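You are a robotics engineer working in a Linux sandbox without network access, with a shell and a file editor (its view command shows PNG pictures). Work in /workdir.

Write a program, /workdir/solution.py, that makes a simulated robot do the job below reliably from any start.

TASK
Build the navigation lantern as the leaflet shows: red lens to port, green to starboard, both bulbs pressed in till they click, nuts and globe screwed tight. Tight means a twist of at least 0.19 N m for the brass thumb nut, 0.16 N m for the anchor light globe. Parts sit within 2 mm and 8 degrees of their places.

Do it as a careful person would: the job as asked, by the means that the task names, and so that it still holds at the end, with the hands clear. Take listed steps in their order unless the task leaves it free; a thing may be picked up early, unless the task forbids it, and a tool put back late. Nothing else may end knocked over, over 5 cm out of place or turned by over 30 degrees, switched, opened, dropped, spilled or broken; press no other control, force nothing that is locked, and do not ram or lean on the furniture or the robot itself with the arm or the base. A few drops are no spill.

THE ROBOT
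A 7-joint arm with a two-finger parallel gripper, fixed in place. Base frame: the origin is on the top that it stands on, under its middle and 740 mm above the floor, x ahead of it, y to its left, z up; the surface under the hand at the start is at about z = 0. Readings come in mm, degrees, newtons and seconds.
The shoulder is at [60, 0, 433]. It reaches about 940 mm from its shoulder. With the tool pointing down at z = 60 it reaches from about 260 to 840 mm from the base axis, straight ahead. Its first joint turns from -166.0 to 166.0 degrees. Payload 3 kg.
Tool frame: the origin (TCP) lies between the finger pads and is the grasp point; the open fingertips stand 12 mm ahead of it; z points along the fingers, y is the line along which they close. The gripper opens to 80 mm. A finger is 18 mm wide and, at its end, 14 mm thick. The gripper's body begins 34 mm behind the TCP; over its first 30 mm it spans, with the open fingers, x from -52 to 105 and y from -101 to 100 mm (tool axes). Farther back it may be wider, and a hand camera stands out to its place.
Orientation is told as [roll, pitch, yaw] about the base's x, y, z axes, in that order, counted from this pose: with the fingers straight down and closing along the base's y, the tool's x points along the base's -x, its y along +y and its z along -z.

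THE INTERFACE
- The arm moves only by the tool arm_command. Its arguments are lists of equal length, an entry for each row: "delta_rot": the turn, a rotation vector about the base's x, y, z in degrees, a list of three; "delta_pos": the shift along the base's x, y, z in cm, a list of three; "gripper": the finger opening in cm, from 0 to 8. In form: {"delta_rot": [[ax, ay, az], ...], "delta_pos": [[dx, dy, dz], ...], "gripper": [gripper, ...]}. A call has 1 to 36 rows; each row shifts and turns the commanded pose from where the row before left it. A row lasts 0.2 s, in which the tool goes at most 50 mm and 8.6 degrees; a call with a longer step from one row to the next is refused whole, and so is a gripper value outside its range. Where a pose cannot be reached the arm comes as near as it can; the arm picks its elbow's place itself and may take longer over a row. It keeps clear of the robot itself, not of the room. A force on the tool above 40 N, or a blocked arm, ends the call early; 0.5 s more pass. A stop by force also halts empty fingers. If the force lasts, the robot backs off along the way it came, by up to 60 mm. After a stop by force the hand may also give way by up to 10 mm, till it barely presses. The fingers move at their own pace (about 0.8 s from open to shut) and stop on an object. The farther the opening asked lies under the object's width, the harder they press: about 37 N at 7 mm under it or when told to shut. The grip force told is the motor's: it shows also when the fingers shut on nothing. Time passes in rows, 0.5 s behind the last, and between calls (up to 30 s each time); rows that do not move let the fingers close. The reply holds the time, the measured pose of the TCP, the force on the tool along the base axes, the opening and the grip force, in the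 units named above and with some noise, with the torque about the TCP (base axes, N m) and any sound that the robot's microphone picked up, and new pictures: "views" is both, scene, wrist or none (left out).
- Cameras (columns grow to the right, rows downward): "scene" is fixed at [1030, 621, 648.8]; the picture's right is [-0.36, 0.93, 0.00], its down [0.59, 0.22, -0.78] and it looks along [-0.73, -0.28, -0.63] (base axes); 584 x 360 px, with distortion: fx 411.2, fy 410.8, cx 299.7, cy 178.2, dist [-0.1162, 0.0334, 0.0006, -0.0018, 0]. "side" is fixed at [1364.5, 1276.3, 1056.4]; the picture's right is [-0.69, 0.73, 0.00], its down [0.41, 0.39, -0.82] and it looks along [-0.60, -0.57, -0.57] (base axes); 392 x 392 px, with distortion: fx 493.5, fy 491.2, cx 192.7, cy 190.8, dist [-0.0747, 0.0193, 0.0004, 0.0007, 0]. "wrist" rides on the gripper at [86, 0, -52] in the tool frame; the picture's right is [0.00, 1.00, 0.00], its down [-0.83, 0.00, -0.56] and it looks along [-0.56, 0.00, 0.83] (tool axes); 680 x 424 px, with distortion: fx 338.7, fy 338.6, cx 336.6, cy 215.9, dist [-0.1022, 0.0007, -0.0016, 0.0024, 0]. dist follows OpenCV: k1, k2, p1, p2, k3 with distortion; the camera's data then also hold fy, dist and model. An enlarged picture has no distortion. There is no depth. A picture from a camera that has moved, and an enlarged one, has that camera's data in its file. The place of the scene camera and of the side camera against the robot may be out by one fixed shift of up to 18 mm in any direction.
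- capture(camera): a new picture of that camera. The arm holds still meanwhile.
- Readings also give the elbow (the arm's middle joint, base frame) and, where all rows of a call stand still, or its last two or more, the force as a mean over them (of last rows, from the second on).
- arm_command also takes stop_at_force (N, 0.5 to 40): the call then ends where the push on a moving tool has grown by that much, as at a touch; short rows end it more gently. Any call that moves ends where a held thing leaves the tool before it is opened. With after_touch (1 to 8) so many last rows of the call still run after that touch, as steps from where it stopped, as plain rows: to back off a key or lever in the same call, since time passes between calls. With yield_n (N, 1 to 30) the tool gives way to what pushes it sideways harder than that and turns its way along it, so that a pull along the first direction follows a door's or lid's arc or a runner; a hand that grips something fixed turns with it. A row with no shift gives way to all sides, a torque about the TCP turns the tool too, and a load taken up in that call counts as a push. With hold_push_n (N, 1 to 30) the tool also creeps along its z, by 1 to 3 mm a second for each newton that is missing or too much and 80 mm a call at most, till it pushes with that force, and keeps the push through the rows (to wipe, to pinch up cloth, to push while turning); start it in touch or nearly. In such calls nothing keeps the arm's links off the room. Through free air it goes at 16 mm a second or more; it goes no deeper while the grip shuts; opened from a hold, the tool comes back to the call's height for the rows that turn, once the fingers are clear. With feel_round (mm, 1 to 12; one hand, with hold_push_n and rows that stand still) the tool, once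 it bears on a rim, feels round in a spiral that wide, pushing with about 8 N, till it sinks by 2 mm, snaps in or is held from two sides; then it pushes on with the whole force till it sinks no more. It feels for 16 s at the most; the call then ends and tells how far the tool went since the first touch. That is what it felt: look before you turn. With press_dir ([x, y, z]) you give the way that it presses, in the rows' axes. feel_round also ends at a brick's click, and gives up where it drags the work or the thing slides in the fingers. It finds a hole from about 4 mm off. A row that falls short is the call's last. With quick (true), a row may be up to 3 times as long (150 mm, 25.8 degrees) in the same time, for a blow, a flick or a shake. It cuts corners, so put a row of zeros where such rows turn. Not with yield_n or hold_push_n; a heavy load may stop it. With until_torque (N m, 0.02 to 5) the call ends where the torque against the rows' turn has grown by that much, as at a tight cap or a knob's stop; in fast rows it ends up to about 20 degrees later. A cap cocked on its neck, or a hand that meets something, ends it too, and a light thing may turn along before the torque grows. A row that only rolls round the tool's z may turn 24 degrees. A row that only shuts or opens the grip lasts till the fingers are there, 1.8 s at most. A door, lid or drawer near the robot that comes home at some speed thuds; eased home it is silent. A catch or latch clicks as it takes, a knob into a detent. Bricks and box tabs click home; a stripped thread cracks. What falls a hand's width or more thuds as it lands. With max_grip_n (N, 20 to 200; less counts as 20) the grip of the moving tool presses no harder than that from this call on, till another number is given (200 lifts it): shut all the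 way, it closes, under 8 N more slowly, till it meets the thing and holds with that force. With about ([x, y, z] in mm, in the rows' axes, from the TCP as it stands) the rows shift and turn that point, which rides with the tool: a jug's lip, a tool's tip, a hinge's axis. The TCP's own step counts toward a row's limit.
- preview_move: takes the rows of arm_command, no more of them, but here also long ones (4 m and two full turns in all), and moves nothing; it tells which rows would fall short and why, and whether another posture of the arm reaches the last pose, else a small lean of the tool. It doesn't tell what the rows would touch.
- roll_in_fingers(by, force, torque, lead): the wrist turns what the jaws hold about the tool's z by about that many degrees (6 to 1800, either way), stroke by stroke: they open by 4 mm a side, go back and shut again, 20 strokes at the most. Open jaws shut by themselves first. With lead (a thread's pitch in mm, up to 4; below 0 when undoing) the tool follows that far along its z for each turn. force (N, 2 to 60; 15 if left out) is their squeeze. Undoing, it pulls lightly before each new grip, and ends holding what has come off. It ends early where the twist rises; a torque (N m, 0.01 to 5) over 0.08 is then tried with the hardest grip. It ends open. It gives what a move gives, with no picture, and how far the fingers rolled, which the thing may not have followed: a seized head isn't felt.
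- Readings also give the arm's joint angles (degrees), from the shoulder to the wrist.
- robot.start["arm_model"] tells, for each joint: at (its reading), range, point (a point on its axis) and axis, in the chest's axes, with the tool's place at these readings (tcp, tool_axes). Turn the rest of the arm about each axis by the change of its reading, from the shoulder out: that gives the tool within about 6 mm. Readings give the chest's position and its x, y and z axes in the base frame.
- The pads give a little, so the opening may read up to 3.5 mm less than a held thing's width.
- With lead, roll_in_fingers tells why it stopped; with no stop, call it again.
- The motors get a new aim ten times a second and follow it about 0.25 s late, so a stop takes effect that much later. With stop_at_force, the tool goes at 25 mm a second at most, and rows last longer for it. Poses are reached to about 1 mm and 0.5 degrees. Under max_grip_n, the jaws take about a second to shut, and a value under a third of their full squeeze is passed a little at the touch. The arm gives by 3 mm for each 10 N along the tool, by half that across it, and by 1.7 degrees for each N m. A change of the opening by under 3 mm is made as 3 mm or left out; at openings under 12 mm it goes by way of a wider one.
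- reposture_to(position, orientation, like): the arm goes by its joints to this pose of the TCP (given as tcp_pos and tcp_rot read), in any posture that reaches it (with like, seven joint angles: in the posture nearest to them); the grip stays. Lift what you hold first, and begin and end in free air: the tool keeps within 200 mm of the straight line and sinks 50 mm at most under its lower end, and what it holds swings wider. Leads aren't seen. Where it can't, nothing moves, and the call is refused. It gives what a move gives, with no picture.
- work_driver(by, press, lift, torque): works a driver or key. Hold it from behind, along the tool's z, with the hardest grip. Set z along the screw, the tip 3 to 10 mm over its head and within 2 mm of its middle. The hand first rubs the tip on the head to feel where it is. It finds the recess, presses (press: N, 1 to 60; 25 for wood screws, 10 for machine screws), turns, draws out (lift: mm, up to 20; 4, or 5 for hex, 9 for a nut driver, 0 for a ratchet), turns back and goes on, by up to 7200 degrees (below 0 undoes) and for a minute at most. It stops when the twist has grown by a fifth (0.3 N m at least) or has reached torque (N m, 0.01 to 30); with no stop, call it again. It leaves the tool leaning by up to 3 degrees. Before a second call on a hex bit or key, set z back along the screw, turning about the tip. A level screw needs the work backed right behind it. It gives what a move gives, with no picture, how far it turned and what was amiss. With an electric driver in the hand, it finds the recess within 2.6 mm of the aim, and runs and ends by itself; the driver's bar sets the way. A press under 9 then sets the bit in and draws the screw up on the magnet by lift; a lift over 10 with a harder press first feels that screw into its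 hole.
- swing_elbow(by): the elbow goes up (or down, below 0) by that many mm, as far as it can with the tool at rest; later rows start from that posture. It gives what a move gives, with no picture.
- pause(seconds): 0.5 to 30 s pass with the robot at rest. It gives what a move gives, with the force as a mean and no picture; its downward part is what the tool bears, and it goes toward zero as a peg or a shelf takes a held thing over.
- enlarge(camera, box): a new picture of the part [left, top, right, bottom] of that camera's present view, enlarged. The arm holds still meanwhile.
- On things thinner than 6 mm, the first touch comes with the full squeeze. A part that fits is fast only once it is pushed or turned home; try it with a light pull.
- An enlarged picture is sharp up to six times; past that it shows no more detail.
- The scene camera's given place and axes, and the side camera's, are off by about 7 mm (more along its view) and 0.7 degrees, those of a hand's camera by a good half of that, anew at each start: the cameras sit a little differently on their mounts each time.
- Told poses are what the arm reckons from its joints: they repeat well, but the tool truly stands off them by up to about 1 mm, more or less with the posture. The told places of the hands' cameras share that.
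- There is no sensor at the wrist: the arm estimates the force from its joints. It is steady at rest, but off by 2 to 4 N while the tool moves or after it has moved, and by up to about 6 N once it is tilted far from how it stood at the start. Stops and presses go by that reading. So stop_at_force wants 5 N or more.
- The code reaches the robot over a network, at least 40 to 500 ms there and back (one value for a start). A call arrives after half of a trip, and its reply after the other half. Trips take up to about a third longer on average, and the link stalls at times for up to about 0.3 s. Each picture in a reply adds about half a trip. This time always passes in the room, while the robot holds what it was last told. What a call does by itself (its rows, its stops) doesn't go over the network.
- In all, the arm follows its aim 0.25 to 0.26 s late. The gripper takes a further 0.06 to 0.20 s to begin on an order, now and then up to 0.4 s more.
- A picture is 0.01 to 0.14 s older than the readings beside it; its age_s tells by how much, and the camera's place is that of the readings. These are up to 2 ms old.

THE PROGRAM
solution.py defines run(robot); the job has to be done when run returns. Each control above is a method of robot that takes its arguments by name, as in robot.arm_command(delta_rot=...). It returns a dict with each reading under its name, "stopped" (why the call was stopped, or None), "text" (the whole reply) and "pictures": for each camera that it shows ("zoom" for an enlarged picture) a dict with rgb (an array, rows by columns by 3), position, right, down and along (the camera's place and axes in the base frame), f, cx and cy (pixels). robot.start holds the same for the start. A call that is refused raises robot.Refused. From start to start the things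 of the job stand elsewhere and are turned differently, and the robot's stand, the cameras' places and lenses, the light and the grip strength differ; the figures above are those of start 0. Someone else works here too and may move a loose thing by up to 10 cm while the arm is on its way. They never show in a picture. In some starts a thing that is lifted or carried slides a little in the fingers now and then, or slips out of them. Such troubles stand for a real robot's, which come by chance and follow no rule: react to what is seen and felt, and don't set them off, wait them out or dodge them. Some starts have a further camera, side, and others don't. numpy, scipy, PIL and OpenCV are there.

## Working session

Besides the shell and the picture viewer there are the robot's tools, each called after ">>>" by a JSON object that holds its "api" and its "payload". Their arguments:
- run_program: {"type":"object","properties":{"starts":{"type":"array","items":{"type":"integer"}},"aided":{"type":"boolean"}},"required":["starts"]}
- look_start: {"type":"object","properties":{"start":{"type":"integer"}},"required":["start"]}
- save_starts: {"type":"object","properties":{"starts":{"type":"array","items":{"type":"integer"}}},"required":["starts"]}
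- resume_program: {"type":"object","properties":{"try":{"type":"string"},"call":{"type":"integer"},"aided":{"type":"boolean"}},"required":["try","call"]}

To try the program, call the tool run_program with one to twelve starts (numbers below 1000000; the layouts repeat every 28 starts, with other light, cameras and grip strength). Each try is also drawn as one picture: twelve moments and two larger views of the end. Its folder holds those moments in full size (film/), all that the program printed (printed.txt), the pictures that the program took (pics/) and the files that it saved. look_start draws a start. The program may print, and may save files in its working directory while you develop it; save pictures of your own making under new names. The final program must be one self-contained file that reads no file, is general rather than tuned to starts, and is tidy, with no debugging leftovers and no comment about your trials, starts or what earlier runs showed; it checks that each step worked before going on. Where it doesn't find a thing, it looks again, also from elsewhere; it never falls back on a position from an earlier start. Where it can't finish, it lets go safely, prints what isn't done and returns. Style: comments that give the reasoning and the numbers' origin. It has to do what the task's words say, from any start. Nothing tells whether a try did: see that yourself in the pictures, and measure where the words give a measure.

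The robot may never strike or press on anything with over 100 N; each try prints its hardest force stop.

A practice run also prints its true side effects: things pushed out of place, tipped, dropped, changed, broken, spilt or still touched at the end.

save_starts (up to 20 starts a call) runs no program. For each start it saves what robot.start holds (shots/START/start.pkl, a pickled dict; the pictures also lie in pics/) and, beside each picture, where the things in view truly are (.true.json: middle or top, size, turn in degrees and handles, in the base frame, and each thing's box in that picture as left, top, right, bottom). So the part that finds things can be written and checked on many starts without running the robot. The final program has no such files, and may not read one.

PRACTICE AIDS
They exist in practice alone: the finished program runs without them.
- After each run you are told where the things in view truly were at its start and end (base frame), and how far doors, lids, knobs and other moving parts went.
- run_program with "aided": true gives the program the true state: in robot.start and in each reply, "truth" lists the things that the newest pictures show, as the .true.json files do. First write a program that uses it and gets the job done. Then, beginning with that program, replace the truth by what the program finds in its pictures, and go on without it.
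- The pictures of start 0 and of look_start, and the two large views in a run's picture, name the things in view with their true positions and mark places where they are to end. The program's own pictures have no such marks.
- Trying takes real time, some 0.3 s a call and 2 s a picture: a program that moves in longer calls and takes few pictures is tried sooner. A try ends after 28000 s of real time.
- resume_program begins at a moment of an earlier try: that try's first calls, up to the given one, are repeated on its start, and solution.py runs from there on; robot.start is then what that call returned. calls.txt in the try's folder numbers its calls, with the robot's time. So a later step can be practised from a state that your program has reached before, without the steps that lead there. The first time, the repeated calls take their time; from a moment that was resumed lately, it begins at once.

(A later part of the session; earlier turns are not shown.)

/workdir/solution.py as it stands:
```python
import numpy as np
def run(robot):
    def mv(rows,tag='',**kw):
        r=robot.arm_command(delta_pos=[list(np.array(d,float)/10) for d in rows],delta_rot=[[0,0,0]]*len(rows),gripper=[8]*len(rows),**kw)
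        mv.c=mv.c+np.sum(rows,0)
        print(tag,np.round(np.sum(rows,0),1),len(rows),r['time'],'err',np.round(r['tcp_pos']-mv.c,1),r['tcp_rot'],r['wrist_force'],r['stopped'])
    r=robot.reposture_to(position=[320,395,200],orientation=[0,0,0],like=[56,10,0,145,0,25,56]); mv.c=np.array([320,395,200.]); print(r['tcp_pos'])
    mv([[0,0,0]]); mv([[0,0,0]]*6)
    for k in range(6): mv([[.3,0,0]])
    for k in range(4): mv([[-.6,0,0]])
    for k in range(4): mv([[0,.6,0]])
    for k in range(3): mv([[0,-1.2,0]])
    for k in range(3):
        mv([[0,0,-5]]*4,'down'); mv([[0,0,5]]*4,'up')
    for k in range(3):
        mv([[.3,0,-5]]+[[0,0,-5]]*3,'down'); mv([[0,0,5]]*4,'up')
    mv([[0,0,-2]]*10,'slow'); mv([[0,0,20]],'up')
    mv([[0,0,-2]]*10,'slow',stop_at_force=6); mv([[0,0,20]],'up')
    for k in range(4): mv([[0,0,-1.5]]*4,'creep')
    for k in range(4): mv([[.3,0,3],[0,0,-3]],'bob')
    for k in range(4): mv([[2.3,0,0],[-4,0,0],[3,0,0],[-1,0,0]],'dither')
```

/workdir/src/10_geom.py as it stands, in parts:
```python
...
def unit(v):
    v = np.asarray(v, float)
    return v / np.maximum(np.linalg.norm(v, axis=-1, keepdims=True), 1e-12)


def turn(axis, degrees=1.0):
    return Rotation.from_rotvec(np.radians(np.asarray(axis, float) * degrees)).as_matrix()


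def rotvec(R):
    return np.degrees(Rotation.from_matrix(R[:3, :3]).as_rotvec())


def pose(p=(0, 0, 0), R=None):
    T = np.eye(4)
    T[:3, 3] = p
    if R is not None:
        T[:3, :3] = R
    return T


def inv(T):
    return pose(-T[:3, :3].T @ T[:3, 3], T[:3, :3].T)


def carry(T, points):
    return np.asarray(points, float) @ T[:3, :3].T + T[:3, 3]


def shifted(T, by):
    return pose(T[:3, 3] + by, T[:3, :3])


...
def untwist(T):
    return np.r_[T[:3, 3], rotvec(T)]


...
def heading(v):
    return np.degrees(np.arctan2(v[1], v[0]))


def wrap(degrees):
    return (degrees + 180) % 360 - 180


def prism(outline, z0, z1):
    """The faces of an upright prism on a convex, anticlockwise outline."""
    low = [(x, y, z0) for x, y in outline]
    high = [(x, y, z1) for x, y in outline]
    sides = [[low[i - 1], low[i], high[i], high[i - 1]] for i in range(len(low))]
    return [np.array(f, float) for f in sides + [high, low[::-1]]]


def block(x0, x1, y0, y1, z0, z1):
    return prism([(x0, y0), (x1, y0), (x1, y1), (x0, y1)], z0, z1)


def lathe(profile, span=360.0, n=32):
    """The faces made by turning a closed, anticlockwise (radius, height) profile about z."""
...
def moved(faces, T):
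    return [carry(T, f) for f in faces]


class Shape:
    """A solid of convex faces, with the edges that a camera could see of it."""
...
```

View /workdir/tmp/m.png

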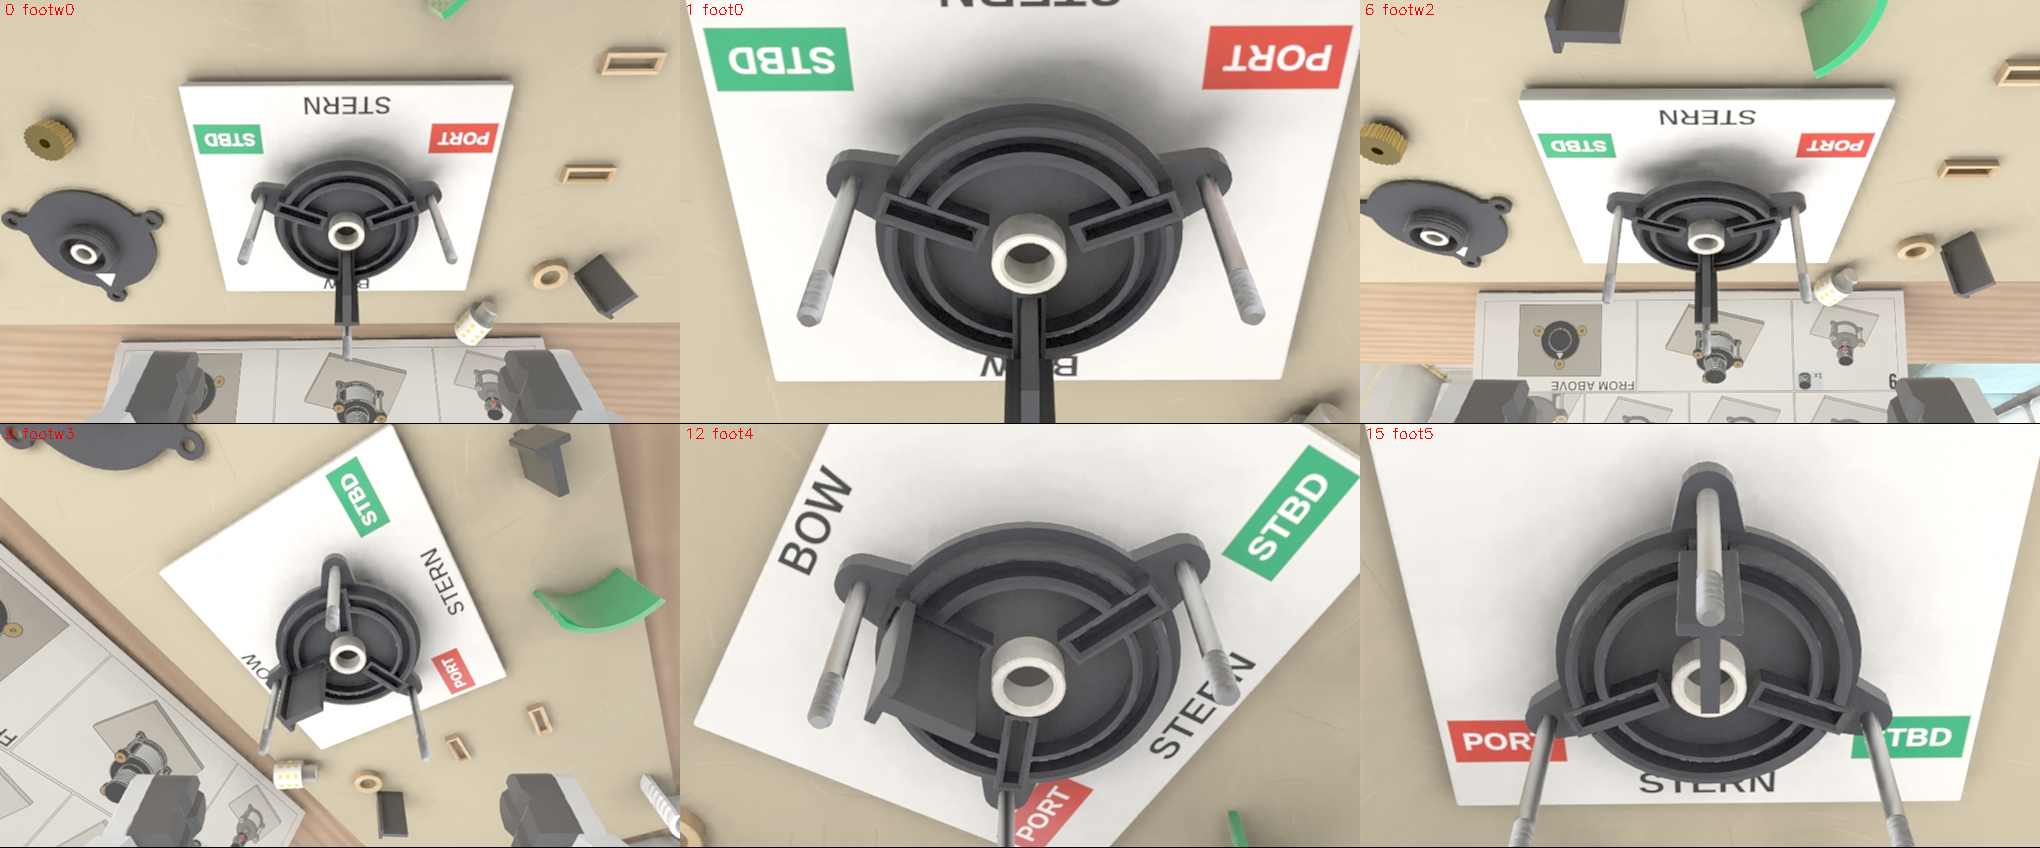

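```bash
cd /workdir && cat > src/30_shapes.py <<'EOF'
# ---------------------------------------------------------------------------------------------
# The kit. Sizes are measured from enlarged pictures. A part's origin lies at its bottom, on its
# axis. The foot's frame has x to the bow, y to port and its origin on the table.
# ---------------------------------------------------------------------------------------------

BOARD_TOP, PLATE_TOP, FLOOR, RIM, SOCKET_TOP, DECK_SEAT, STUD_TOP = 9, 21, 47, 53, 58, 93, 107
BOARD = (-190.0, 140.0, -420.0, 420.0)
SECTOR = 112.5  # the side lights' arc: screens and studs stand at this bearing from the bow
STUDS = [pose(R=turn(Z, a)) @ pose([57, 0, 0]) for a in (0, SECTOR, -SECTOR)]
SLOTS = [pose(R=turn(Z, a)) @ pose([31.75, 0, FLOOR]) for a in (0, SECTOR, -SECTOR)]


def bulb_shape(base, body, length):
    return Shape(lathe([(0, 0), (base - 1.2, 0), (base, 1.2), (base, 14), (body, 14),
                        (body, length - 2), (body - 2, length), (0, length)], n=24))


def lens_shape(span):
    return Shape(lathe([(39.2, 0), (40, 1), (40, 45), (36, 45), (36, 1), (36.8, 0)], span, 16))


def deck_shape():
    faces = lathe([(0, 0), (48, 0), (48, 4), (20, 4), (20, 18), (16.4, 18), (16.4, 4), (9.2, 4),
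                   (9.2, 16.3), (5.6, 16.3), (5.6, 4), (0, 4)], n=40)
    for stud in STUDS:
        faces += moved(lathe([(8, 0), (8, 4), (3.5, 4), (3.5, 0)], n=16), stud)
    return Shape(faces)


def foot_shape():
    faces = lathe([(0, 41), (48, 41), (48, FLOOR), (44, FLOOR), (44, RIM), (40.5, RIM),
                   (40.5, FLOOR), (35.5, FLOOR), (35.5, RIM), (32, RIM), (32, FLOOR), (0, FLOOR)])
    return Shape(faces + moved(SCREEN.faces, SLOTS[0]))


SCREEN = Shape(block(-13.5, 10.3, -2.5, 2.5, 0, 46) + block(10.3, 13.5, -2.5, 2.5, 0, 7.6)
               + block(10.3, 13.5, -7.9, 7.9, 7.6, 46))
NUT = Shape(lathe([(7, 0), (7, 5), (12.3, 5), (12.3, 15), (3.3, 15), (3.3, 0)], n=24))
GLOBE = Shape(lathe([(0, 0), (26.3, 0), (26.3, 14.5), (25, 14.5), (25, 47), (26.4, 47),
                     (26.4, 51), (0, 51)]))
DECK = deck_shape()
PLATE = Shape(block(-85, 85, -100, 100, PLATE_TOP - 0.1, PLATE_TOP))
LABELS = Shape(block(-61, -41, 54.5, 96.5, PLATE_TOP, PLATE_TOP + 0.01)
               + block(-61, -41, -96.5, -54.5, PLATE_TOP, PLATE_TOP + 0.01))
FOOT = foot_shape()
SOCKET = Shape(lathe([(11.5, FLOOR), (11.5, SOCKET_TOP), (7.7, SOCKET_TOP), (7.7, FLOOR)], n=24))
POSTS = Shape([f for stud in STUDS for f in
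               moved(lathe([(0, FLOOR), (3, FLOOR), (3, STUD_TOP), (0, STUD_TOP)], n=12), stud)])


def fingers(width):
    """The two fingers in the tool's frame, a little oversize, for what they hide."""
    faces = []
    for side in (pose(), pose(R=turn(Z, 180))):
        y = width / 2
        section = [(y, 13), (y, -40), (y + 28, -40), (y + 28, -24), (y + 15, -4), (y + 15, 13)]
        faces += moved(prism(section, -10.5, 10.5), side @ pose(R=np.c_[Y, Z, X]))
    return Shape(faces)
EOF
cat > src/40_arm.py <<'EOF'
# ---------------------------------------------------------------------------------------------
# The arm
# ---------------------------------------------------------------------------------------------

class Trouble(Exception):
    """A step did not work; the message says what was seen or felt."""


def told_pose(reading):
    R = Rotation.from_euler("xyz", reading["tcp_rot"], degrees=True).as_matrix()
    return pose(reading["tcp_pos"], R @ FINGERS_DOWN)


class Chain:
    """The arm's joints, for many postures at once."""

    def __init__(self, start):
        model = start["arm_model"]
        chest = pose(start["chest position"], np.transpose(start["chest axes"]))
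        self.at = np.array(model["at"])
        self.low, self.high = np.transpose(model["range"])
        self.points = carry(chest, model["point"])
        self.axes = unit(np.array(model["axis"]) @ chest[:3, :3].T)
        self.tool = chest @ pose(model["tcp"], Rotation.from_matrix(
            np.transpose(model["tool_axes"])).as_matrix())
        self.cross = np.array([np.cross(np.eye(3), a) for a in self.axes])

    def forward(self, q):
        """For postures q: a point on each joint's axis, the axes, and the tool's pose."""
        a = np.radians(q - self.at)[..., None, None]
        turns = np.eye(3) + np.sin(a) * self.cross + (1 - np.cos(a)) * (self.cross @ self.cross)
        R, t = np.tile(np.eye(3), (len(q), 1, 1)), np.zeros((len(q), 3))
        points, axes = [], []
        for j in range(7):
            points.append(R @ self.points[j] + t)
            axes.append(R @ self.axes[j])
            R = R @ turns[:, j]
            t = points[-1] - R @ self.points[j]
        T = np.tile(np.eye(4), (len(q), 1, 1))
        T[:, :3, :3], T[:, :3, 3] = R, t
        return np.stack(points, 1), np.stack(axes, 1), T @ self.tool

    def solve(self, T, seed=None):
        """Elbow-up postures for tool poses T, and the degrees left to the nearest joint limit.

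        The third joint stays at zero, so a pose has one posture and its path can be foreseen.
        """
        T = np.reshape(T, (-1, 4, 4))
        if seed is None:
            wrist = T[:, :3, 3] - 200 * T[:, :3, 2] - self.points[0]
            q = np.tile([0.0, 15, 0, 125, 0, 45, 0], (len(T), 1))
            q[:, 0] = heading(wrist.T)
            down = Rotation.from_matrix(T[:, :3, :3] @ FINGERS_DOWN).as_quat()
            q[:, 6] = q[:, 0] - 2 * np.degrees(np.arctan2(down[:, 2], down[:, 3]))
        else:
            q = np.array(np.broadcast_to(seed, (len(T), 7)))
        free, busy = [0, 1, 3, 4, 5, 6], np.arange(len(T))
        for _ in range(25):
            points, axes, now = self.forward(q[busy])
            off = Rotation.from_matrix(T[busy, :3, :3] @ now[:, :3, :3].transpose(0, 2, 1))
            # A radian counts as 300 mm, about the distance from the wrist to the fingers.
            miss = np.c_[T[busy, :3, 3] - now[:, :3, 3], 300 * off.as_rotvec()]
            far = np.linalg.norm(miss, axis=1) > 0.3
            J = np.concatenate([np.cross(axes, now[:, None, :3, 3] - points), 300 * axes], 2)
            busy, J, miss = busy[far], J[far][:, free], miss[far]
            if not len(busy):
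                break
            step = np.linalg.solve(J @ J.transpose(0, 2, 1) + 60 * np.eye(6), J @ miss[..., None])
            step = np.degrees(step[..., 0])
            q[np.ix_(busy, free)] += step / np.maximum(1, np.abs(step).max(1) / 25)[:, None]
        middle = (self.low + self.high) / 2
        q = middle + wrap(q - middle)
        # The elbow loses its leverage when nearly straight, and a forearm rolled far over would
        # flip the wrist on the way there.
        low = np.maximum(self.low, [-180, -90, -180, 35, -115, -30, -360])
        high = np.minimum(self.high, [180, 90, 180, 180, 115, 180, 360])
        room = np.minimum(q - low, high - q).min(1)
        room[busy] = -99
        return q, room


class Arm:
    """The robot's controls, in poses. Rows add to the commanded pose, so that is kept as aim."""

    def __init__(self, robot):
        self.robot = robot
        self.chain = Chain(robot.start)
        self.note(robot.start)
        self.aim, self.opening = self.tool, self.width

    def note(self, reply):
        self.reply, self.stopped = reply, reply["stopped"]
        self.tool, self.joints = told_pose(reply), np.array(reply["joint angles"])
        self.width, self.force = reply["width"], np.array(reply["wrist_force"])
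        self.torque = np.array(reply["wrist_torque"])
        return reply

    def jump(self, T, q):
        """Goes by the joints to pose T in posture q."""
        angles = Rotation.from_matrix(T[:3, :3] @ FINGERS_DOWN).as_euler("xyz", degrees=True)
        self.note(self.robot.reposture_to(position=T[:3, 3].tolist(), orientation=angles.tolist(),
                                          like=np.asarray(q).tolist()))
        self.aim = self.tool if self.stopped else T
        return not self.stopped

    def rows(self, poses):
        """The arguments that take the aim through these poses."""
        steps = list(zip([self.aim] + poses[:-1], poses))
        return dict(delta_pos=[((b - a)[:3, 3] / 10).tolist() for a, b in steps],
                    delta_rot=[rotvec(b[:3, :3] @ a[:3, :3].T).tolist() for a, b in steps],
                    gripper=[self.opening / 10] * len(poses))

    def follow(self, poses, **options):
        for k in range(0, len(poses), 36):
            self.note(self.robot.arm_command(**self.rows(poses[k:k + 36]), **options))
            if self.stopped or "hold_push_n" in options:
                self.aim = self.tool
                return not self.stopped
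            self.aim = poses[k:k + 36][-1]
        return True

    def between(self, A, B, step):
        shift, swing = (B - A)[:3, 3], rotvec(B[:3, :3] @ A[:3, :3].T)
        n = int(max(np.linalg.norm(shift) / step, np.linalg.norm(swing) / 8)) + 1
        return [pose(A[:3, 3] + shift * k / n, turn(swing, k / n) @ A[:3, :3])
                for k in range(1, n + 1)]

    def line(self, T, step=25.0, **options):
        """Goes straight to T, by step mm a row at most."""
        return self.follow(self.between(self.aim, T, step), **options)

    def grip(self, opening, **options):
        self.opening = float(np.clip(opening, 0, 80))
        return self.follow([self.aim], **options)

    def rest(self, rows=3):
        """Stands still, for a force reading that is a mean."""
        return self.follow([self.aim] * rows)
EOF
cat > build.py <<'EOF'
import sys,glob
main=sys.argv[1] if len(sys.argv)>1 else None
files=sorted(glob.glob('/workdir/src/[0-8]*.py'))
if main in (None,'dev'): files.append('/workdir/src/90_run.py')
if main: files.append('/workdir/src/dev_log.py')
if main and main!='dev': files.append(main)
open('/workdir/solution.py','w').write('\n\n\n'.join(open(f).read().strip('\n') for f in files)+'\n')
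print(len(open('/workdir/solution.py').read().split('\n')),'lines')
EOF
cat > src/dev_log.py <<'EOF'
import pickle, time, traceback
np.set_printoptions(precision=2, suppress=True, linewidth=200)
class Spy:
    """dev only: records all calls"""
    def __init__(self, robot):
        self._r = robot; self.start = robot.start; self.Refused = robot.Refused; self.log = [('start', {}, robot.start)]
        self._f = open('trace.txt', 'w'); self._p = open('log.pkl', 'wb'); pickle.dump(self.log[0], self._p); self.n = 0
    def say(self, *a):
        print('   #', *a, file=self._f, flush=True)
    def __getattr__(self, name):
        fn = getattr(self._r, name)
        def call(**kw):
            self.n += 1
            short = {k: v for k, v in kw.items() if k not in ('delta_pos', 'delta_rot', 'gripper', 'like')}
            for k in ('position', 'orientation', 'box'):
                if k in short: short[k] = np.round(short[k], 1).tolist()
            if 'delta_pos' in kw:
                short = dict(n=len(kw['gripper']), d=np.round(np.sum(kw['delta_pos'], 0) * 10, 1).tolist(), r=np.round(np.sum(kw['delta_rot'], 0), 1).tolist(), g=round(kw['gripper'][-1] * 10, 1), **short)
            try: r = fn(**kw)
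            except Exception as e:
                print(self.n, name, short, 'REFUSED', e, file=self._f, flush=True); pickle.dump((name, kw, None), self._p); raise
            known = ('time', 'tcp_pos', 'tcp_rot', 'wrist_force', 'wrist_torque', 'width', 'grasp_force', 'joint angles', 'elbow', 'chest position', 'chest axes', 'text', 'pictures', 'truth', 'stopped', "joints allow a turn about the tool's z of")
            extra = [l for l in r['text'].split('\n') if l.split(':')[0] not in known and not l.startswith(('zoom', 'wrist', 'scene', 'side', 'picture'))]
            s = ''
            if 'tcp_pos' in r and name not in ('enlarge', 'capture'): s = 't%.0f p%s r%s F%s M%s w%s g%s' % (r['time'], r['tcp_pos'], r['tcp_rot'], r['wrist_force'], r['wrist_torque'], r['width'], r['grasp_force'])
            print(self.n, name, str(short).replace("'", '').replace(', ', ','), '->', s.replace(', ', ','), r['stopped'] or '', ' | '.join(extra), file=self._f, flush=True)
            r2 = dict(r)
            if 'pictures' in r2: r2['pictures'] = {k: dict(v, rgb=cv2.imencode('.png', v['rgb'])[1]) for k, v in r2['pictures'].items()}
            pickle.dump((name, kw, r2), self._p); self._p.flush()
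            return r
        return call
EOF
cat >> tmp/dev.py <<'EOF'
def loadlog(run):
    import os
    if not os.path.exists(run): run=sorted(glob.glob('/workdir/runs/*'+run+'*'))[-1]
    out=[]
    with open(run+'/log.pkl','rb') as f:
        while True:
            try: e=pickle.load(f)
            except Exception: break
            if e[2] and e[0]!='start':
                for v in e[2].get('pictures',{}).values(): v['rgb']=cv2.imdecode(v['rgb'],1)
            out.append(e)
    return out
def gam(rgb,g=.7): return (255*(rgb[...,::-1]/255.)**g).astype(np.uint8)
EOF
cat > tmp/ik1.py <<'EOF'
exec(open('/workdir/tmp/dev.py').read())
for n in (0,1,5):
    s=pickle.load(open(f'/workdir/shots/{n}/start.pkl','rb'))
    c=Chain(s); T=told_pose(s)
    print(untwist(inv(T)@c.forward(np.array([s['joint angles']]))[2][0]), c.solve(T), s['joint angles'])
rng=np.random.default_rng(0)
q=np.c_[rng.uniform(-140,140,3000),rng.uniform(-20,80,3000),np.zeros(3000),rng.uniform(45,170,3000),rng.uniform(-100,100,3000),rng.uniform(-20,120,3000),rng.uniform(-200,110,3000)]
T=c.forward(q)[2]; k=(T[:,2,2]<-.3)&(T[:,2,3]>0)&(T[:,2,3]<350); T=T[k]; q=q[k]
t=time.time(); q2,room=c.solve(T); print(len(T),time.time()-t,(room>0).mean(),(np.abs(q2-q).max(1)<2).mean())
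print(q[room<0][:8],q2[room<0][:8],room[room<0][:8])
for r in (200,220,240,260,280,800,820,840,860): print(r,c.solve(pose([r,0,40],FINGERS_DOWN)))
print(fingers(20).corners[:12])
EOF
python tmp/ik1.py
```

```text
[ 0.27  0.17 -0.24  0.02  0.   -0.05] (array([[ 72.06,   1.09,   0.  , 143.55,  -0.16,  35.33,  72.28]]), array([30.45])) [71.3, 1.1, 0.8, 143.5, -0.2, 35.4, 72.3]
[-0.34 -0.58  0.07 -0.    0.   -0.03] (array([[-125.48,    3.34,    0.  ,  142.26,   -0.01,   34.4 , -125.47]]), array([31.74])) [-124.3, 3.4, -1.1, 142.2, 0.1, 34.4, -125.5]
[-0.36 -0.08  0.11  0.02  0.05  0.01] (array([[ 97.54,   5.62,   0.  , 127.59,  -0.  ,  46.79,  97.54]]), array([21.46])) [107.2, 5.7, -9.8, 127.6, 1.4, 46.8, 96.5]
874 0.019711971282958984 0.9725400457665904 0.8695652173913043
[[ -67.52   62.35    0.    154.37  -96.44   -7.33  -75.45]
 [ -88.78   56.25    0.    165.75   97.26   34.25   88.55]
 [  60.83    9.23    0.    169.94  -45.09   -4.55 -126.97]
 [  24.79   32.54    0.    130.03   41.79  -19.46  -16.77]
 [ -94.1    67.08    0.     59.13  -52.66   -1.9   -43.13]
 [ -89.21   30.76    0.    114.64   53.33  -19.51  -18.03]
 [ 114.53   58.28    0.     90.13  -54.14   -1.84   24.66]
 [-102.11   74.37    0.     47.36   72.33  -18.51 -199.98]] [[ -14.36   47.65    0.    158.22  100.93   34.76  134.79]
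 [-136.35   60.07    0.    175.68   -3.4    -7.21 -205.39]
 [  90.3     9.7     0.    164.98   74.33    0.84 -216.91]
 [   8.76   30.27    0.    117.3  -113.71    4.38  123.57]
 [ -84.28   66.23    0.     64.44   37.5    -6.73 -127.26]
 [-104.86   27.69    0.    105.42 -110.57    4.24  133.57]
 [ 123.84   57.64    0.     95.73   22.01   -6.92  -43.51]
 [-115.     64.29    0.     53.94 -120.22    6.88  -13.78]] [-15.79  -1.68  -7.91  -4.57 -99.   -14.57 -99.    -5.22]
200 (array([[ -0.05,  55.08,   0.  , 177.44,  -0.  , -52.54,  -0.04]]), array([-22.54]))
220 (array([[ -0.04,  50.79,   0.  , 176.32,  -0.  , -47.12,  -0.04]]), array([-17.12]))
240 (array([[ -0.04,  47.15,   0.  , 174.91,  -0.  , -42.06,  -0.03]]), array([-12.06]))
260 (array([[ -0.04,  44.08,   0.  , 173.25,  -0.01, -37.34,  -0.03]]), array([-7.34]))
280 (array([[ -0.03,  41.7 ,   0.  , 171.31,  -0.01, -33.02,  -0.02]]), array([-3.02]))
800 (array([[-0.01, 69.73,  0.  , 66.11,  0.  , 44.15, -0.01]]), array([20.27]))
820 (array([[-0.01, 75.15,  0.  , 55.43,  0.  , 49.41, -0.01]]), array([14.85]))
840 (array([[-0.01, 84.67,  0.  , 37.26,  0.  , 58.05, -0.01]]), array([2.26]))
860 (array([[-0.01, 98.33,  0.  , 11.58,  0.  , 69.92, -0.01]]), array([-99.]))
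[[-10.5 -38.  -40. ]
 [-10.5 -38.  -24. ]
 [-10.5 -25.   -4. ]
 [-10.5 -25.   13. ]
 [-10.5 -10.  -40. ]
 [-10.5 -10.   13. ]
 [-10.5  10.  -40. ]
 [-10.5  10.   13. ]
 [-10.5  25.   -4. ]
 [-10.5  25.   13. ]
 [-10.5  38.  -40. ]
 [-10.5  38.  -24. ]]
```

```bash
cd /workdir && cat > src/35_kinds.py <<'EOF'
class Kind:
    """A kind of part: its shape, the ways it can rest and the ways the fingers can take it.

    pinches are (grasp point, closing direction, width, cost). The hand may come from any side of
    the closing direction; lean is its angle from straight above the upright part. Only grasps
    that lean by most_lean or less can put the part in its place.
    """

    def __init__(self, name, colour, shape, rests, pinches, most_lean, turned=False):
        self.name, self.colour, self.shape, self.turned = name, colour, shape, turned
        self.rests = [np.eye(3)] + rests
        found = []
        for point, closing, width, cost in pinches:
            for y in (unit(closing), -unit(closing)):
                level = abs(y[2]) < 0.5
                z = -Z if level else X
                for lean in np.arange(-180, 180, 10 if level else 15):
                    G = pose(point, turn(y, lean) @ np.c_[np.cross(y, z), y, z])
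                    # A leaning finger reaches lower with its corner, so it may have to stay back.
                    for back in (0, 3, 6) if lean else (0,):
                        found.append((G @ pose([0, 0, -back]), width, cost + back / 3,
                                      level and abs(lean) <= most_lean and not back))
        self.grasps, self.widths, self.costs, self.final = map(np.array, zip(*found))

    def resting(self, rest, x, y, level, yaw):
        """The pose of such a part in one of its rests, with its middle over x, y."""
        R = turn(Z, yaw) @ self.rests[rest]
        middle = R @ self.shape.middle
        return pose([x - middle[0], y - middle[1], level - (self.shape.corners @ R[2]).min()], R)

    def rest_of(self, T):
        return int(np.argmax([T[2, :3] @ R[2] for R in self.rests]))


def round_pinches(heights, width):
    return [([0, 0, z], turn(Z, a) @ Y, width, 0.5 * k)
            for k, z in enumerate(heights) for a in range(0, 180, 15)]


def bulb_kind(name, colour, base, body, length):
    pinches = round_pinches([length - 9], 2 * body) + [([0, 0, length / 2], Z, length, 2)]
    return Kind(name, colour, bulb_shape(base, body, length), [ON_SIDE, ON_HEAD], pinches, 0, True)


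def lens_kind(name, colour, span):
    # By the wall, with the whole finger on it, or by the two ends.
    pinches = [(turn(Z, a) @ [38, 0, 36], turn(Z, a) @ X, 5, abs(a) / 15)
               for a in range(-40, 41, 10) if abs(a) < span / 2 - 15]
    end = turn(Z, span / 2) @ [40, 0, 0]
    pinches += [([end[0], 0, z], Y, 2 * end[1], 2) for z in (32, 22)]
    return Kind(name, colour, lens_shape(span), [turn(Y, -90), ON_SIDE, ON_HEAD], pinches, 20)


ON_SIDE, ON_HEAD = turn(Y, 90), turn(Y, 180)
LARGE_BULB = bulb_kind("large bulb", "white", 7.5, 12, 40)
SMALL_BULB = bulb_kind("small bulb", "blue", 5.5, 9.2, 38)
RED_LENS = lens_kind("red lens", "red", 93.3)
GREEN_LENS = lens_kind("green lens", "green", 93.3)
STERN_LENS = lens_kind("stern lens", "white", 115.9)
# A fallen screen is propped up by its flange: 5.4 mm over 24 mm is 13 degrees.
LIGHT_SCREEN = Kind("screen", "black", SCREEN,
                    [turn(X, 90) @ turn(Z, 13), turn(X, -90) @ turn(Z, -13), ON_SIDE, ON_HEAD],
                    [([-2.5, 0, 37], Y, 5, 0), ([0, 0, 35], X, 27, 1.5), ([0, 0, 23], X, 27, 2)], 20)
LANTERN_DECK = Kind("deck", "black", DECK, [], round_pinches([18], 40), 0)
THUMB_NUT = Kind("nut", "brass", NUT, [ON_SIDE, ON_HEAD], round_pinches([14.5, 10], 25), 0, True)
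ANCHOR_GLOBE = Kind("globe", "black", GLOBE, [ON_SIDE, ON_HEAD], round_pinches([44, 30], 53), 0, True)
EOF
cat > src/50_plan.py <<'EOF'
# ---------------------------------------------------------------------------------------------
# Room for the hand
# ---------------------------------------------------------------------------------------------

def shell(x0, x1, y0, y1, z0, z1, step):
    """Points on a box's faces, at most step apart."""
    ticks = [np.linspace(a, b, int(np.ceil((b - a) / step)) + 1)
             for a, b in ((x0, x1), (y0, y1), (z0, z1))]
    grid = np.stack(np.meshgrid(*ticks), -1).reshape(-1, 3)
    return grid[(np.isclose(grid, [x0, y0, z0]) | np.isclose(grid, [x1, y1, z1])).any(1)]


# The hand in the tool's frame, from its data sheet and from pictures of it. A finger is given
# from its pad outward.
FINGER = np.vstack([shell(-9, 9, 0, 14, -6, 12, 4.7), shell(-9, 9, 0, 20, -16, -11, 5),
                    shell(-10, 10, 0, 26, -33, -21, 5.3)])
BODY = np.vstack([shell(-19, 19, -101, 101, -58, -34, 12), shell(-26, 26, -101, 101, -106, -70, 13),
                  shell(-52, -29, -16, 16, -81, -45, 12), shell(74, 98, -13, 13, -66, -50, 12),
                  shell(85, 109, -13, 13, -82, -64, 12), shell(30, 82, -6, 6, -90, -78, 12)])
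LINK_RADIUS = 60.0  # the wrist's and the forearm's
STAND = block(-192, 145, -125, 205, 0, 102) + moved(lathe([(0, 0), (100, 0), (100, 300), (0, 300)]),
                                                    pose([30, 0, 0]))


class Ground:
    """The height of what stands on the table, on a millimetre grid round the foot.

    All is taken as solid down to the table, so the way straight up is always free.
    """

    CORNER, SIZE = np.array([-520, -720]), (1440, 1000)

    def __init__(self, foot, solids):
        self.to_grid = shifted(inv(foot), -np.r_[self.CORNER, 0])
        self.bare = np.zeros(self.SIZE, np.float32)
        for triangles in solids:
            self.draw(triangles)
        self.layers = {}

    def draw(self, triangles):
        q = carry(self.to_grid, triangles)
        low = np.clip(q[..., :2].min((0, 1)) - 1, 0, self.SIZE[::-1]).astype(int)
        high = np.clip(q[..., :2].max((0, 1)) + 2, 0, self.SIZE[::-1]).astype(int)
        patch = self.bare[low[1]:high[1], low[0]:high[0]]
        if patch.size:
            new, tops = np.zeros_like(patch), triangles[..., 2].max(1)
            corners = np.round((q[..., :2] - low) * 8).astype(np.int32)
            for k in np.argsort(tops):
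                cv2.fillConvexPoly(new, corners[k], float(tops[k]), shift=3)
            np.maximum(patch, new, out=patch)

    def with_more(self, triangles):
        other = copy.copy(self)
        other.bare, other.layers = self.bare.copy(), {}
        other.draw(triangles)
        return other

    def height(self, points, margin):
        """The highest thing within margin mm of each point, measured level."""
        cell = max(1, margin // 6)
        if margin not in self.layers:
            coarse = cv2.dilate(self.bare, np.ones((cell, cell)), anchor=(0, 0))[::cell, ::cell]
            disc = cv2.getStructuringElement(cv2.MORPH_ELLIPSE, (2 * (margin // cell) + 1,) * 2)
            self.layers[margin] = cv2.dilate(coarse, disc)
        layer, A = self.layers[margin], self.to_grid.astype(points.dtype)
        u, v = (((points @ A[i, :3] + A[i, 3] + 0.5) / cell).astype(np.int32) for i in (0, 1))
        return layer[v.clip(0, layer.shape[0] - 1), u.clip(0, layer.shape[1] - 1)]

    def gap(self, T, points, margin):
        """For tool poses T, the least height of these points of the tool over the ground."""
        T = T.astype(np.float32)
        p = points.astype(np.float32) @ T[:, :3, :3].transpose(0, 2, 1) + T[:, None, :3, 3]
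        return (p[..., 2] - self.height(p, margin)).min(1)

    def finger_gap(self, T, opening, margin):
        half = np.broadcast_to(opening, len(T))[:, None] / 2 * T[:, :3, 1]
        gaps = []
        for side in (1, -1):
            U = T.copy()
            U[:, :3, 3] += side * half
            gaps.append(self.gap(U, FINGER * (1, side, 1), margin))
        return np.minimum(*gaps)

    def link_gap(self, chain, q):
        """The same for the links, as balls from behind the hand to half way up the forearm."""
        points, _, T = chain.forward(q)
        balls = [T[:, :3, 3] - d * T[:, :3, 2] for d in (155, 207)]
        balls += [points[:, 4] + s * (points[:, 3] - points[:, 4]) for s in (0, 0.2, 0.4, 0.6)]
        p = np.stack(balls, 1)
        return np.min([p[..., 2] - self.height(p, int(r * LINK_RADIUS)) - h * LINK_RADIUS
                       for r, h in ((0.5, 1.0), (0.8, 0.87), (1.0, 0.6))], 0).min(1)


def rate(chain, ground, T, opening):
    """A cost for each tool pose, infinite where it is out of reach or touches; and its posture."""
    cost, q = np.full(len(T), np.inf), np.zeros((len(T), 7))
    opening = np.broadcast_to(opening, len(T))
    k = np.flatnonzero(T[:, 2, 2] < -0.3)  # the hand comes from above, by 72 degrees' tilt at most
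    k = k[ground.gap(T[k], BODY[::9], 7) > 3]
    k = k[ground.finger_gap(T[k], opening[k], 2) > 0.9]
    k = k[ground.gap(T[k], BODY, 7) > 3]
    if len(k):
        q[k], room = chain.solve(T[k])
        good = (room > 2) & (ground.link_gap(chain, q[k]) > 3)
        k, room = k[good], room[good]
        cost[k] = (np.maximum(0, 12 - room) / 4 + (ground.finger_gap(T[k], opening[k], 4) < 0.9)
                   + (ground.gap(T[k], BODY, 14) < 8) + np.degrees(np.arccos(-T[k, 2, 2].clip(-1))) / 20)
    return cost, q


def way_is_free(chain, ground, q0, q1, opening, load=None):
    """Whether the hand, and the points of a load in it, pass well clear from posture q0 to q1."""
    q = np.linspace(q0, q1, int(np.abs(q1 - q0).max() / 1.5) + 3)
    T = chain.forward(q)[2]
    gaps = [ground.finger_gap(T, opening, 14), ground.gap(T, BODY, 14), ground.link_gap(chain, q)]
    if load is not None:
        gaps.append(ground.gap(T, load, 14))
    # The robot refuses a way that sinks 50 mm under its lower end.
    return np.min(gaps) > 10 and T[:, 2, 3].min() > min(T[0, 2, 3], T[-1, 2, 3]) - 40
EOF
sed -i '1i import copy\n' src/10_geom.py
cat > tmp/truth.py <<'EOF'
import json
KIND={'large lantern bulb':LARGE_BULB,'small lantern bulb':SMALL_BULB,'red side lens':RED_LENS,'green side lens':GREEN_LENS,'white stern lens':STERN_LENS,'light screen':LIGHT_SCREEN,'lantern deck':LANTERN_DECK,'brass thumb nut':THUMB_NUT,'anchor light globe':ANCHOR_GLOBE}
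def truth_of(n):
    out=[]
    for f in sorted(glob.glob(f'/workdir/shots/{n%28}/pics/*.true.json')):
        d=json.load(open(f))
        for t in (d if isinstance(d,list) else d['things']):
            if not any(o['name']==t['name'] and np.allclose(o.get('middle',o.get('top')),t.get('middle',t.get('top'))) for o in out): out.append(t)
    return out
EOF
head -c 1500 shots/7/pics/000_scene.true.json; python - <<'EOF'
exec(open('/workdir/tmp/dev.py').read())
print(len(FINGER),len(BODY),[(k.name,len(k.grasps)) for k in (LARGE_BULB,RED_LENS,STERN_LENS,LIGHT_SCREEN,LANTERN_DECK,THUMB_NUT)])
for r in range(1,4):
    T=LIGHT_SCREEN.resting(r,0,0,0,0); z=carry(T,SCREEN.corners)[:,2]; print(np.sort(z)[:6])
EOF
```

```text
{"time_s": 0.0, "things": [{"name": "light screen", "centre": [406.0, 133.0, 32.0], "size": [27.0, 16.0, 46.0], "yaw": -171.0, "tilt": 0, "foot_top_z": [9.0, 55.0], "box": [316, 195, 328, 215]}, {"name": "light screen", "centre": [669.0, 178.0, 32.0], "size": [27.0, 16.0, 46.0], "yaw": -103.0, "tilt": 0, "foot_top_z": [9.0, 55.0], "box": [203, 208, 214, 231]}, {"name": "red side lens", "centre": [754.0, 285.0, 32.0], "size": [15.0, 58.0, 45.0], "yaw": -143.0, "tilt": 0, "foot_top_z": [9.0, 54.0], "box": [149, 238, 167, 270]}, {"name": "white stern lens", "centre": [523.0, 428.0, 23.0], "size": [21.0, 68.0, 45.0], "yaw": 143.0, "tilt": 0, "foot_top_z": [0.0, 45.0], "box": [255, 287, 280, 327]}, {"name": "green side lens", "centre": [489.0, 331.0, 28.0], "size": [15.0, 58.0, 45.0], "yaw": -130.0, "tilt": 17, "foot_top_z": [0.0, 56.0], "box": [275, 256, 299, 283]}, {"name": "lantern deck", "centre": [399.0, -123.0, 18.0], "size": [120.0, 113.0, 18.0], "yaw": -135.0, "tilt": 0, "foot_top_z": [9.0, 27.0], "box": [301, 152, 338, 172]}, {"name": "large lantern bulb",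 "centre": [638.0, 116.0, 21.0], "size": [24.0, 24.0, 40.0], "yaw": -133.0, "tilt": 90, "foot_top_z": [7.0, 35.0], "box": [217, 201, 233, 214]}, {"name": "small lantern bulb", "centre": [353.0, -41.0, 18.0], "size": [18.0, 18.0, 38.0], "yaw": 89.0, "tilt": 90, "foot_top_z": [9.0, 28.0], "box": [328, 168, 342, 175]}, {"name": "brass thumb nut", "centre": [267.0, 44.0, 17.0], "size": [25.0, 25.0, 15.0], "yaw": 178.0, "tilt228 608 [('large bulb', 2684), ('red lens', 1908), ('stern lens', 2332), ('screen', 636), ('deck', 2544), ('nut', 5088)]
[0.   0.   0.09 0.09 0.81 0.81]
[0.   0.   0.09 0.09 0.81 0.81]
[0. 0. 0. 0. 0. 0.]
```

```bash
cd /workdir && wc -l src/* && tail -5 src/50_plan.py && head -8 src/10_geom.py
python - <<'EOF'
import json,glob
for n in (7,9,16,18,26,15,5):
    seen=set()
    for f in sorted(glob.glob(f'/workdir/shots/{n}/pics/*.true.json')):
        for t in json.load(open(f))['things']:
            if (t['tilt']!=0 and 'bulb' not in t['name'] or t['foot_top_z'][0]<3 and t['name'] not in('lantern leaflet','lantern kit board')) and str(t['centre']) not in seen:
                seen.add(str(t['centre'])); t.pop('box'); print(n,t)
names=set()
for f in glob.glob('/workdir/shots/*/pics/*.true.json'):
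    for t in json.load(open(f))['things']: names.add((t['name'],tuple(sorted(t))))
for n in sorted(names): print(n)
EOF
```

```text
  125 src/10_geom.py
  188 src/20_fit.py
   58 src/30_shapes.py
   66 src/35_kinds.py
  138 src/40_arm.py
  119 src/50_plan.py
   31 src/dev_log.py
  725 total
    gaps = [ground.finger_gap(T, opening, 14), ground.gap(T, BODY, 14), ground.link_gap(chain, q)]
    if load is not None:
        gaps.append(ground.gap(T, load, 14))
    # The robot refuses a way that sinks 50 mm under its lower end.
    return np.min(gaps) > 10 and T[:, 2, 3].min() > min(T[0, 2, 3], T[-1, 2, 3]) - 40
import copy

import cv2
import numpy as np
from scipy.spatial.transform import Rotation

# ---------------------------------------------------------------------------------------------
# Poses (4 x 4, millimetres) and shapes
7 {'name': 'white stern lens', 'centre': [523.0, 428.0, 23.0], 'size': [21.0, 68.0, 45.0], 'yaw': 143.0, 'tilt': 0, 'foot_top_z': [0.0, 45.0]}
7 {'name': 'green side lens', 'centre': [489.0, 331.0, 28.0], 'size': [15.0, 58.0, 45.0], 'yaw': -130.0, 'tilt': 17, 'foot_top_z': [0.0, 56.0]}
9 {'name': 'light screen', 'centre': [627.0, 517.0, 6.0], 'size': [27.0, 16.0, 46.0], 'yaw': -25.0, 'tilt': 90, 'foot_top_z': [-5.0, 16.0]}
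16 {'name': 'red side lens', 'centre': [578.0, 387.0, 12.0], 'size': [15.0, 58.0, 45.0], 'yaw': 133.0, 'tilt': 90, 'foot_top_z': [0.0, 24.0]}
18 {'name': 'red side lens', 'centre': [96.0, 736.0, 8.0], 'size': [15.0, 58.0, 45.0], 'yaw': 45.0, 'tilt': 90, 'foot_top_z': [-3.0, 18.0]}
26 {'name': 'green side lens', 'centre': [119.0, 616.0, 12.0], 'size': [15.0, 58.0, 45.0], 'yaw': -151.0, 'tilt': 90, 'foot_top_z': [0.0, 24.0]}
15 {'name': 'red side lens', 'centre': [661.0, 484.0, 23.0], 'size': [15.0, 58.0, 45.0], 'yaw': -104.0, 'tilt': 0, 'foot_top_z': [0.0, 45.0]}
5 {'name': 'light screen', 'centre': [54.0, 543.0, 23.0], 'size': [27.0, 16.0, 46.0], 'yaw': 34.0, 'tilt': 0, 'foot_top_z': [0.0, 46.0]}
('anchor light globe', ('box', 'centre', 'foot_top_z', 'name', 'size', 'tilt', 'yaw'))
('anchor light globe', ('centre', 'foot_top_z', 'name', 'size', 'tilt', 'yaw'))
('brass thumb nut', ('box', 'centre', 'foot_top_z', 'name', 'size', 'tilt', 'yaw'))
('brass thumb nut', ('centre', 'foot_top_z', 'name', 'size', 'tilt', 'yaw'))
('green side lens', ('box', 'centre', 'foot_top_z', 'name', 'size', 'tilt', 'yaw'))
('green side lens', ('centre', 'foot_top_z', 'name', 'size', 'tilt', 'yaw'))
('lantern deck', ('box', 'centre', 'foot_top_z', 'name', 'size', 'tilt', 'yaw'))
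('lantern deck', ('centre', 'foot_top_z', 'name', 'size', 'tilt', 'yaw'))
('lantern foot', ('box', 'centre', 'foot_top_z', 'name', 'size', 'tilt', 'yaw'))
('lantern kit board', ('box', 'centre', 'foot_top_z', 'name', 'size', 'tilt', 'yaw'))
('lantern leaflet', ('box', 'centre', 'foot_top_z', 'name', 'size', 'tilt', 'yaw'))
('large lantern bulb', ('box', 'centre', 'foot_top_z', 'name', 'size', 'tilt', 'yaw'))
('large lantern bulb', ('centre', 'foot_top_z', 'name', 'size', 'tilt', 'yaw'))
('light screen', ('box', 'centre', 'foot_top_z', 'name', 'size', 'tilt', 'yaw'))
('light screen', ('centre', 'foot_top_z', 'name', 'size', 'tilt', 'yaw'))
('red side lens', ('box', 'centre', 'foot_top_z', 'name', 'size', 'tilt', 'yaw'))
('red side lens', ('centre', 'foot_top_z', 'name', 'size', 'tilt', 'yaw'))
('small lantern bulb', ('box', 'centre', 'foot_top_z', 'name', 'size', 'tilt', 'yaw'))
('small lantern bulb', ('centre', 'foot_top_z', 'name', 'size', 'tilt', 'yaw'))
('white stern lens', ('box', 'centre', 'foot_top_z', 'name', 'size', 'tilt', 'yaw'))
('white stern lens', ('centre', 'foot_top_z', 'name', 'size', 'tilt', 'yaw'))
```

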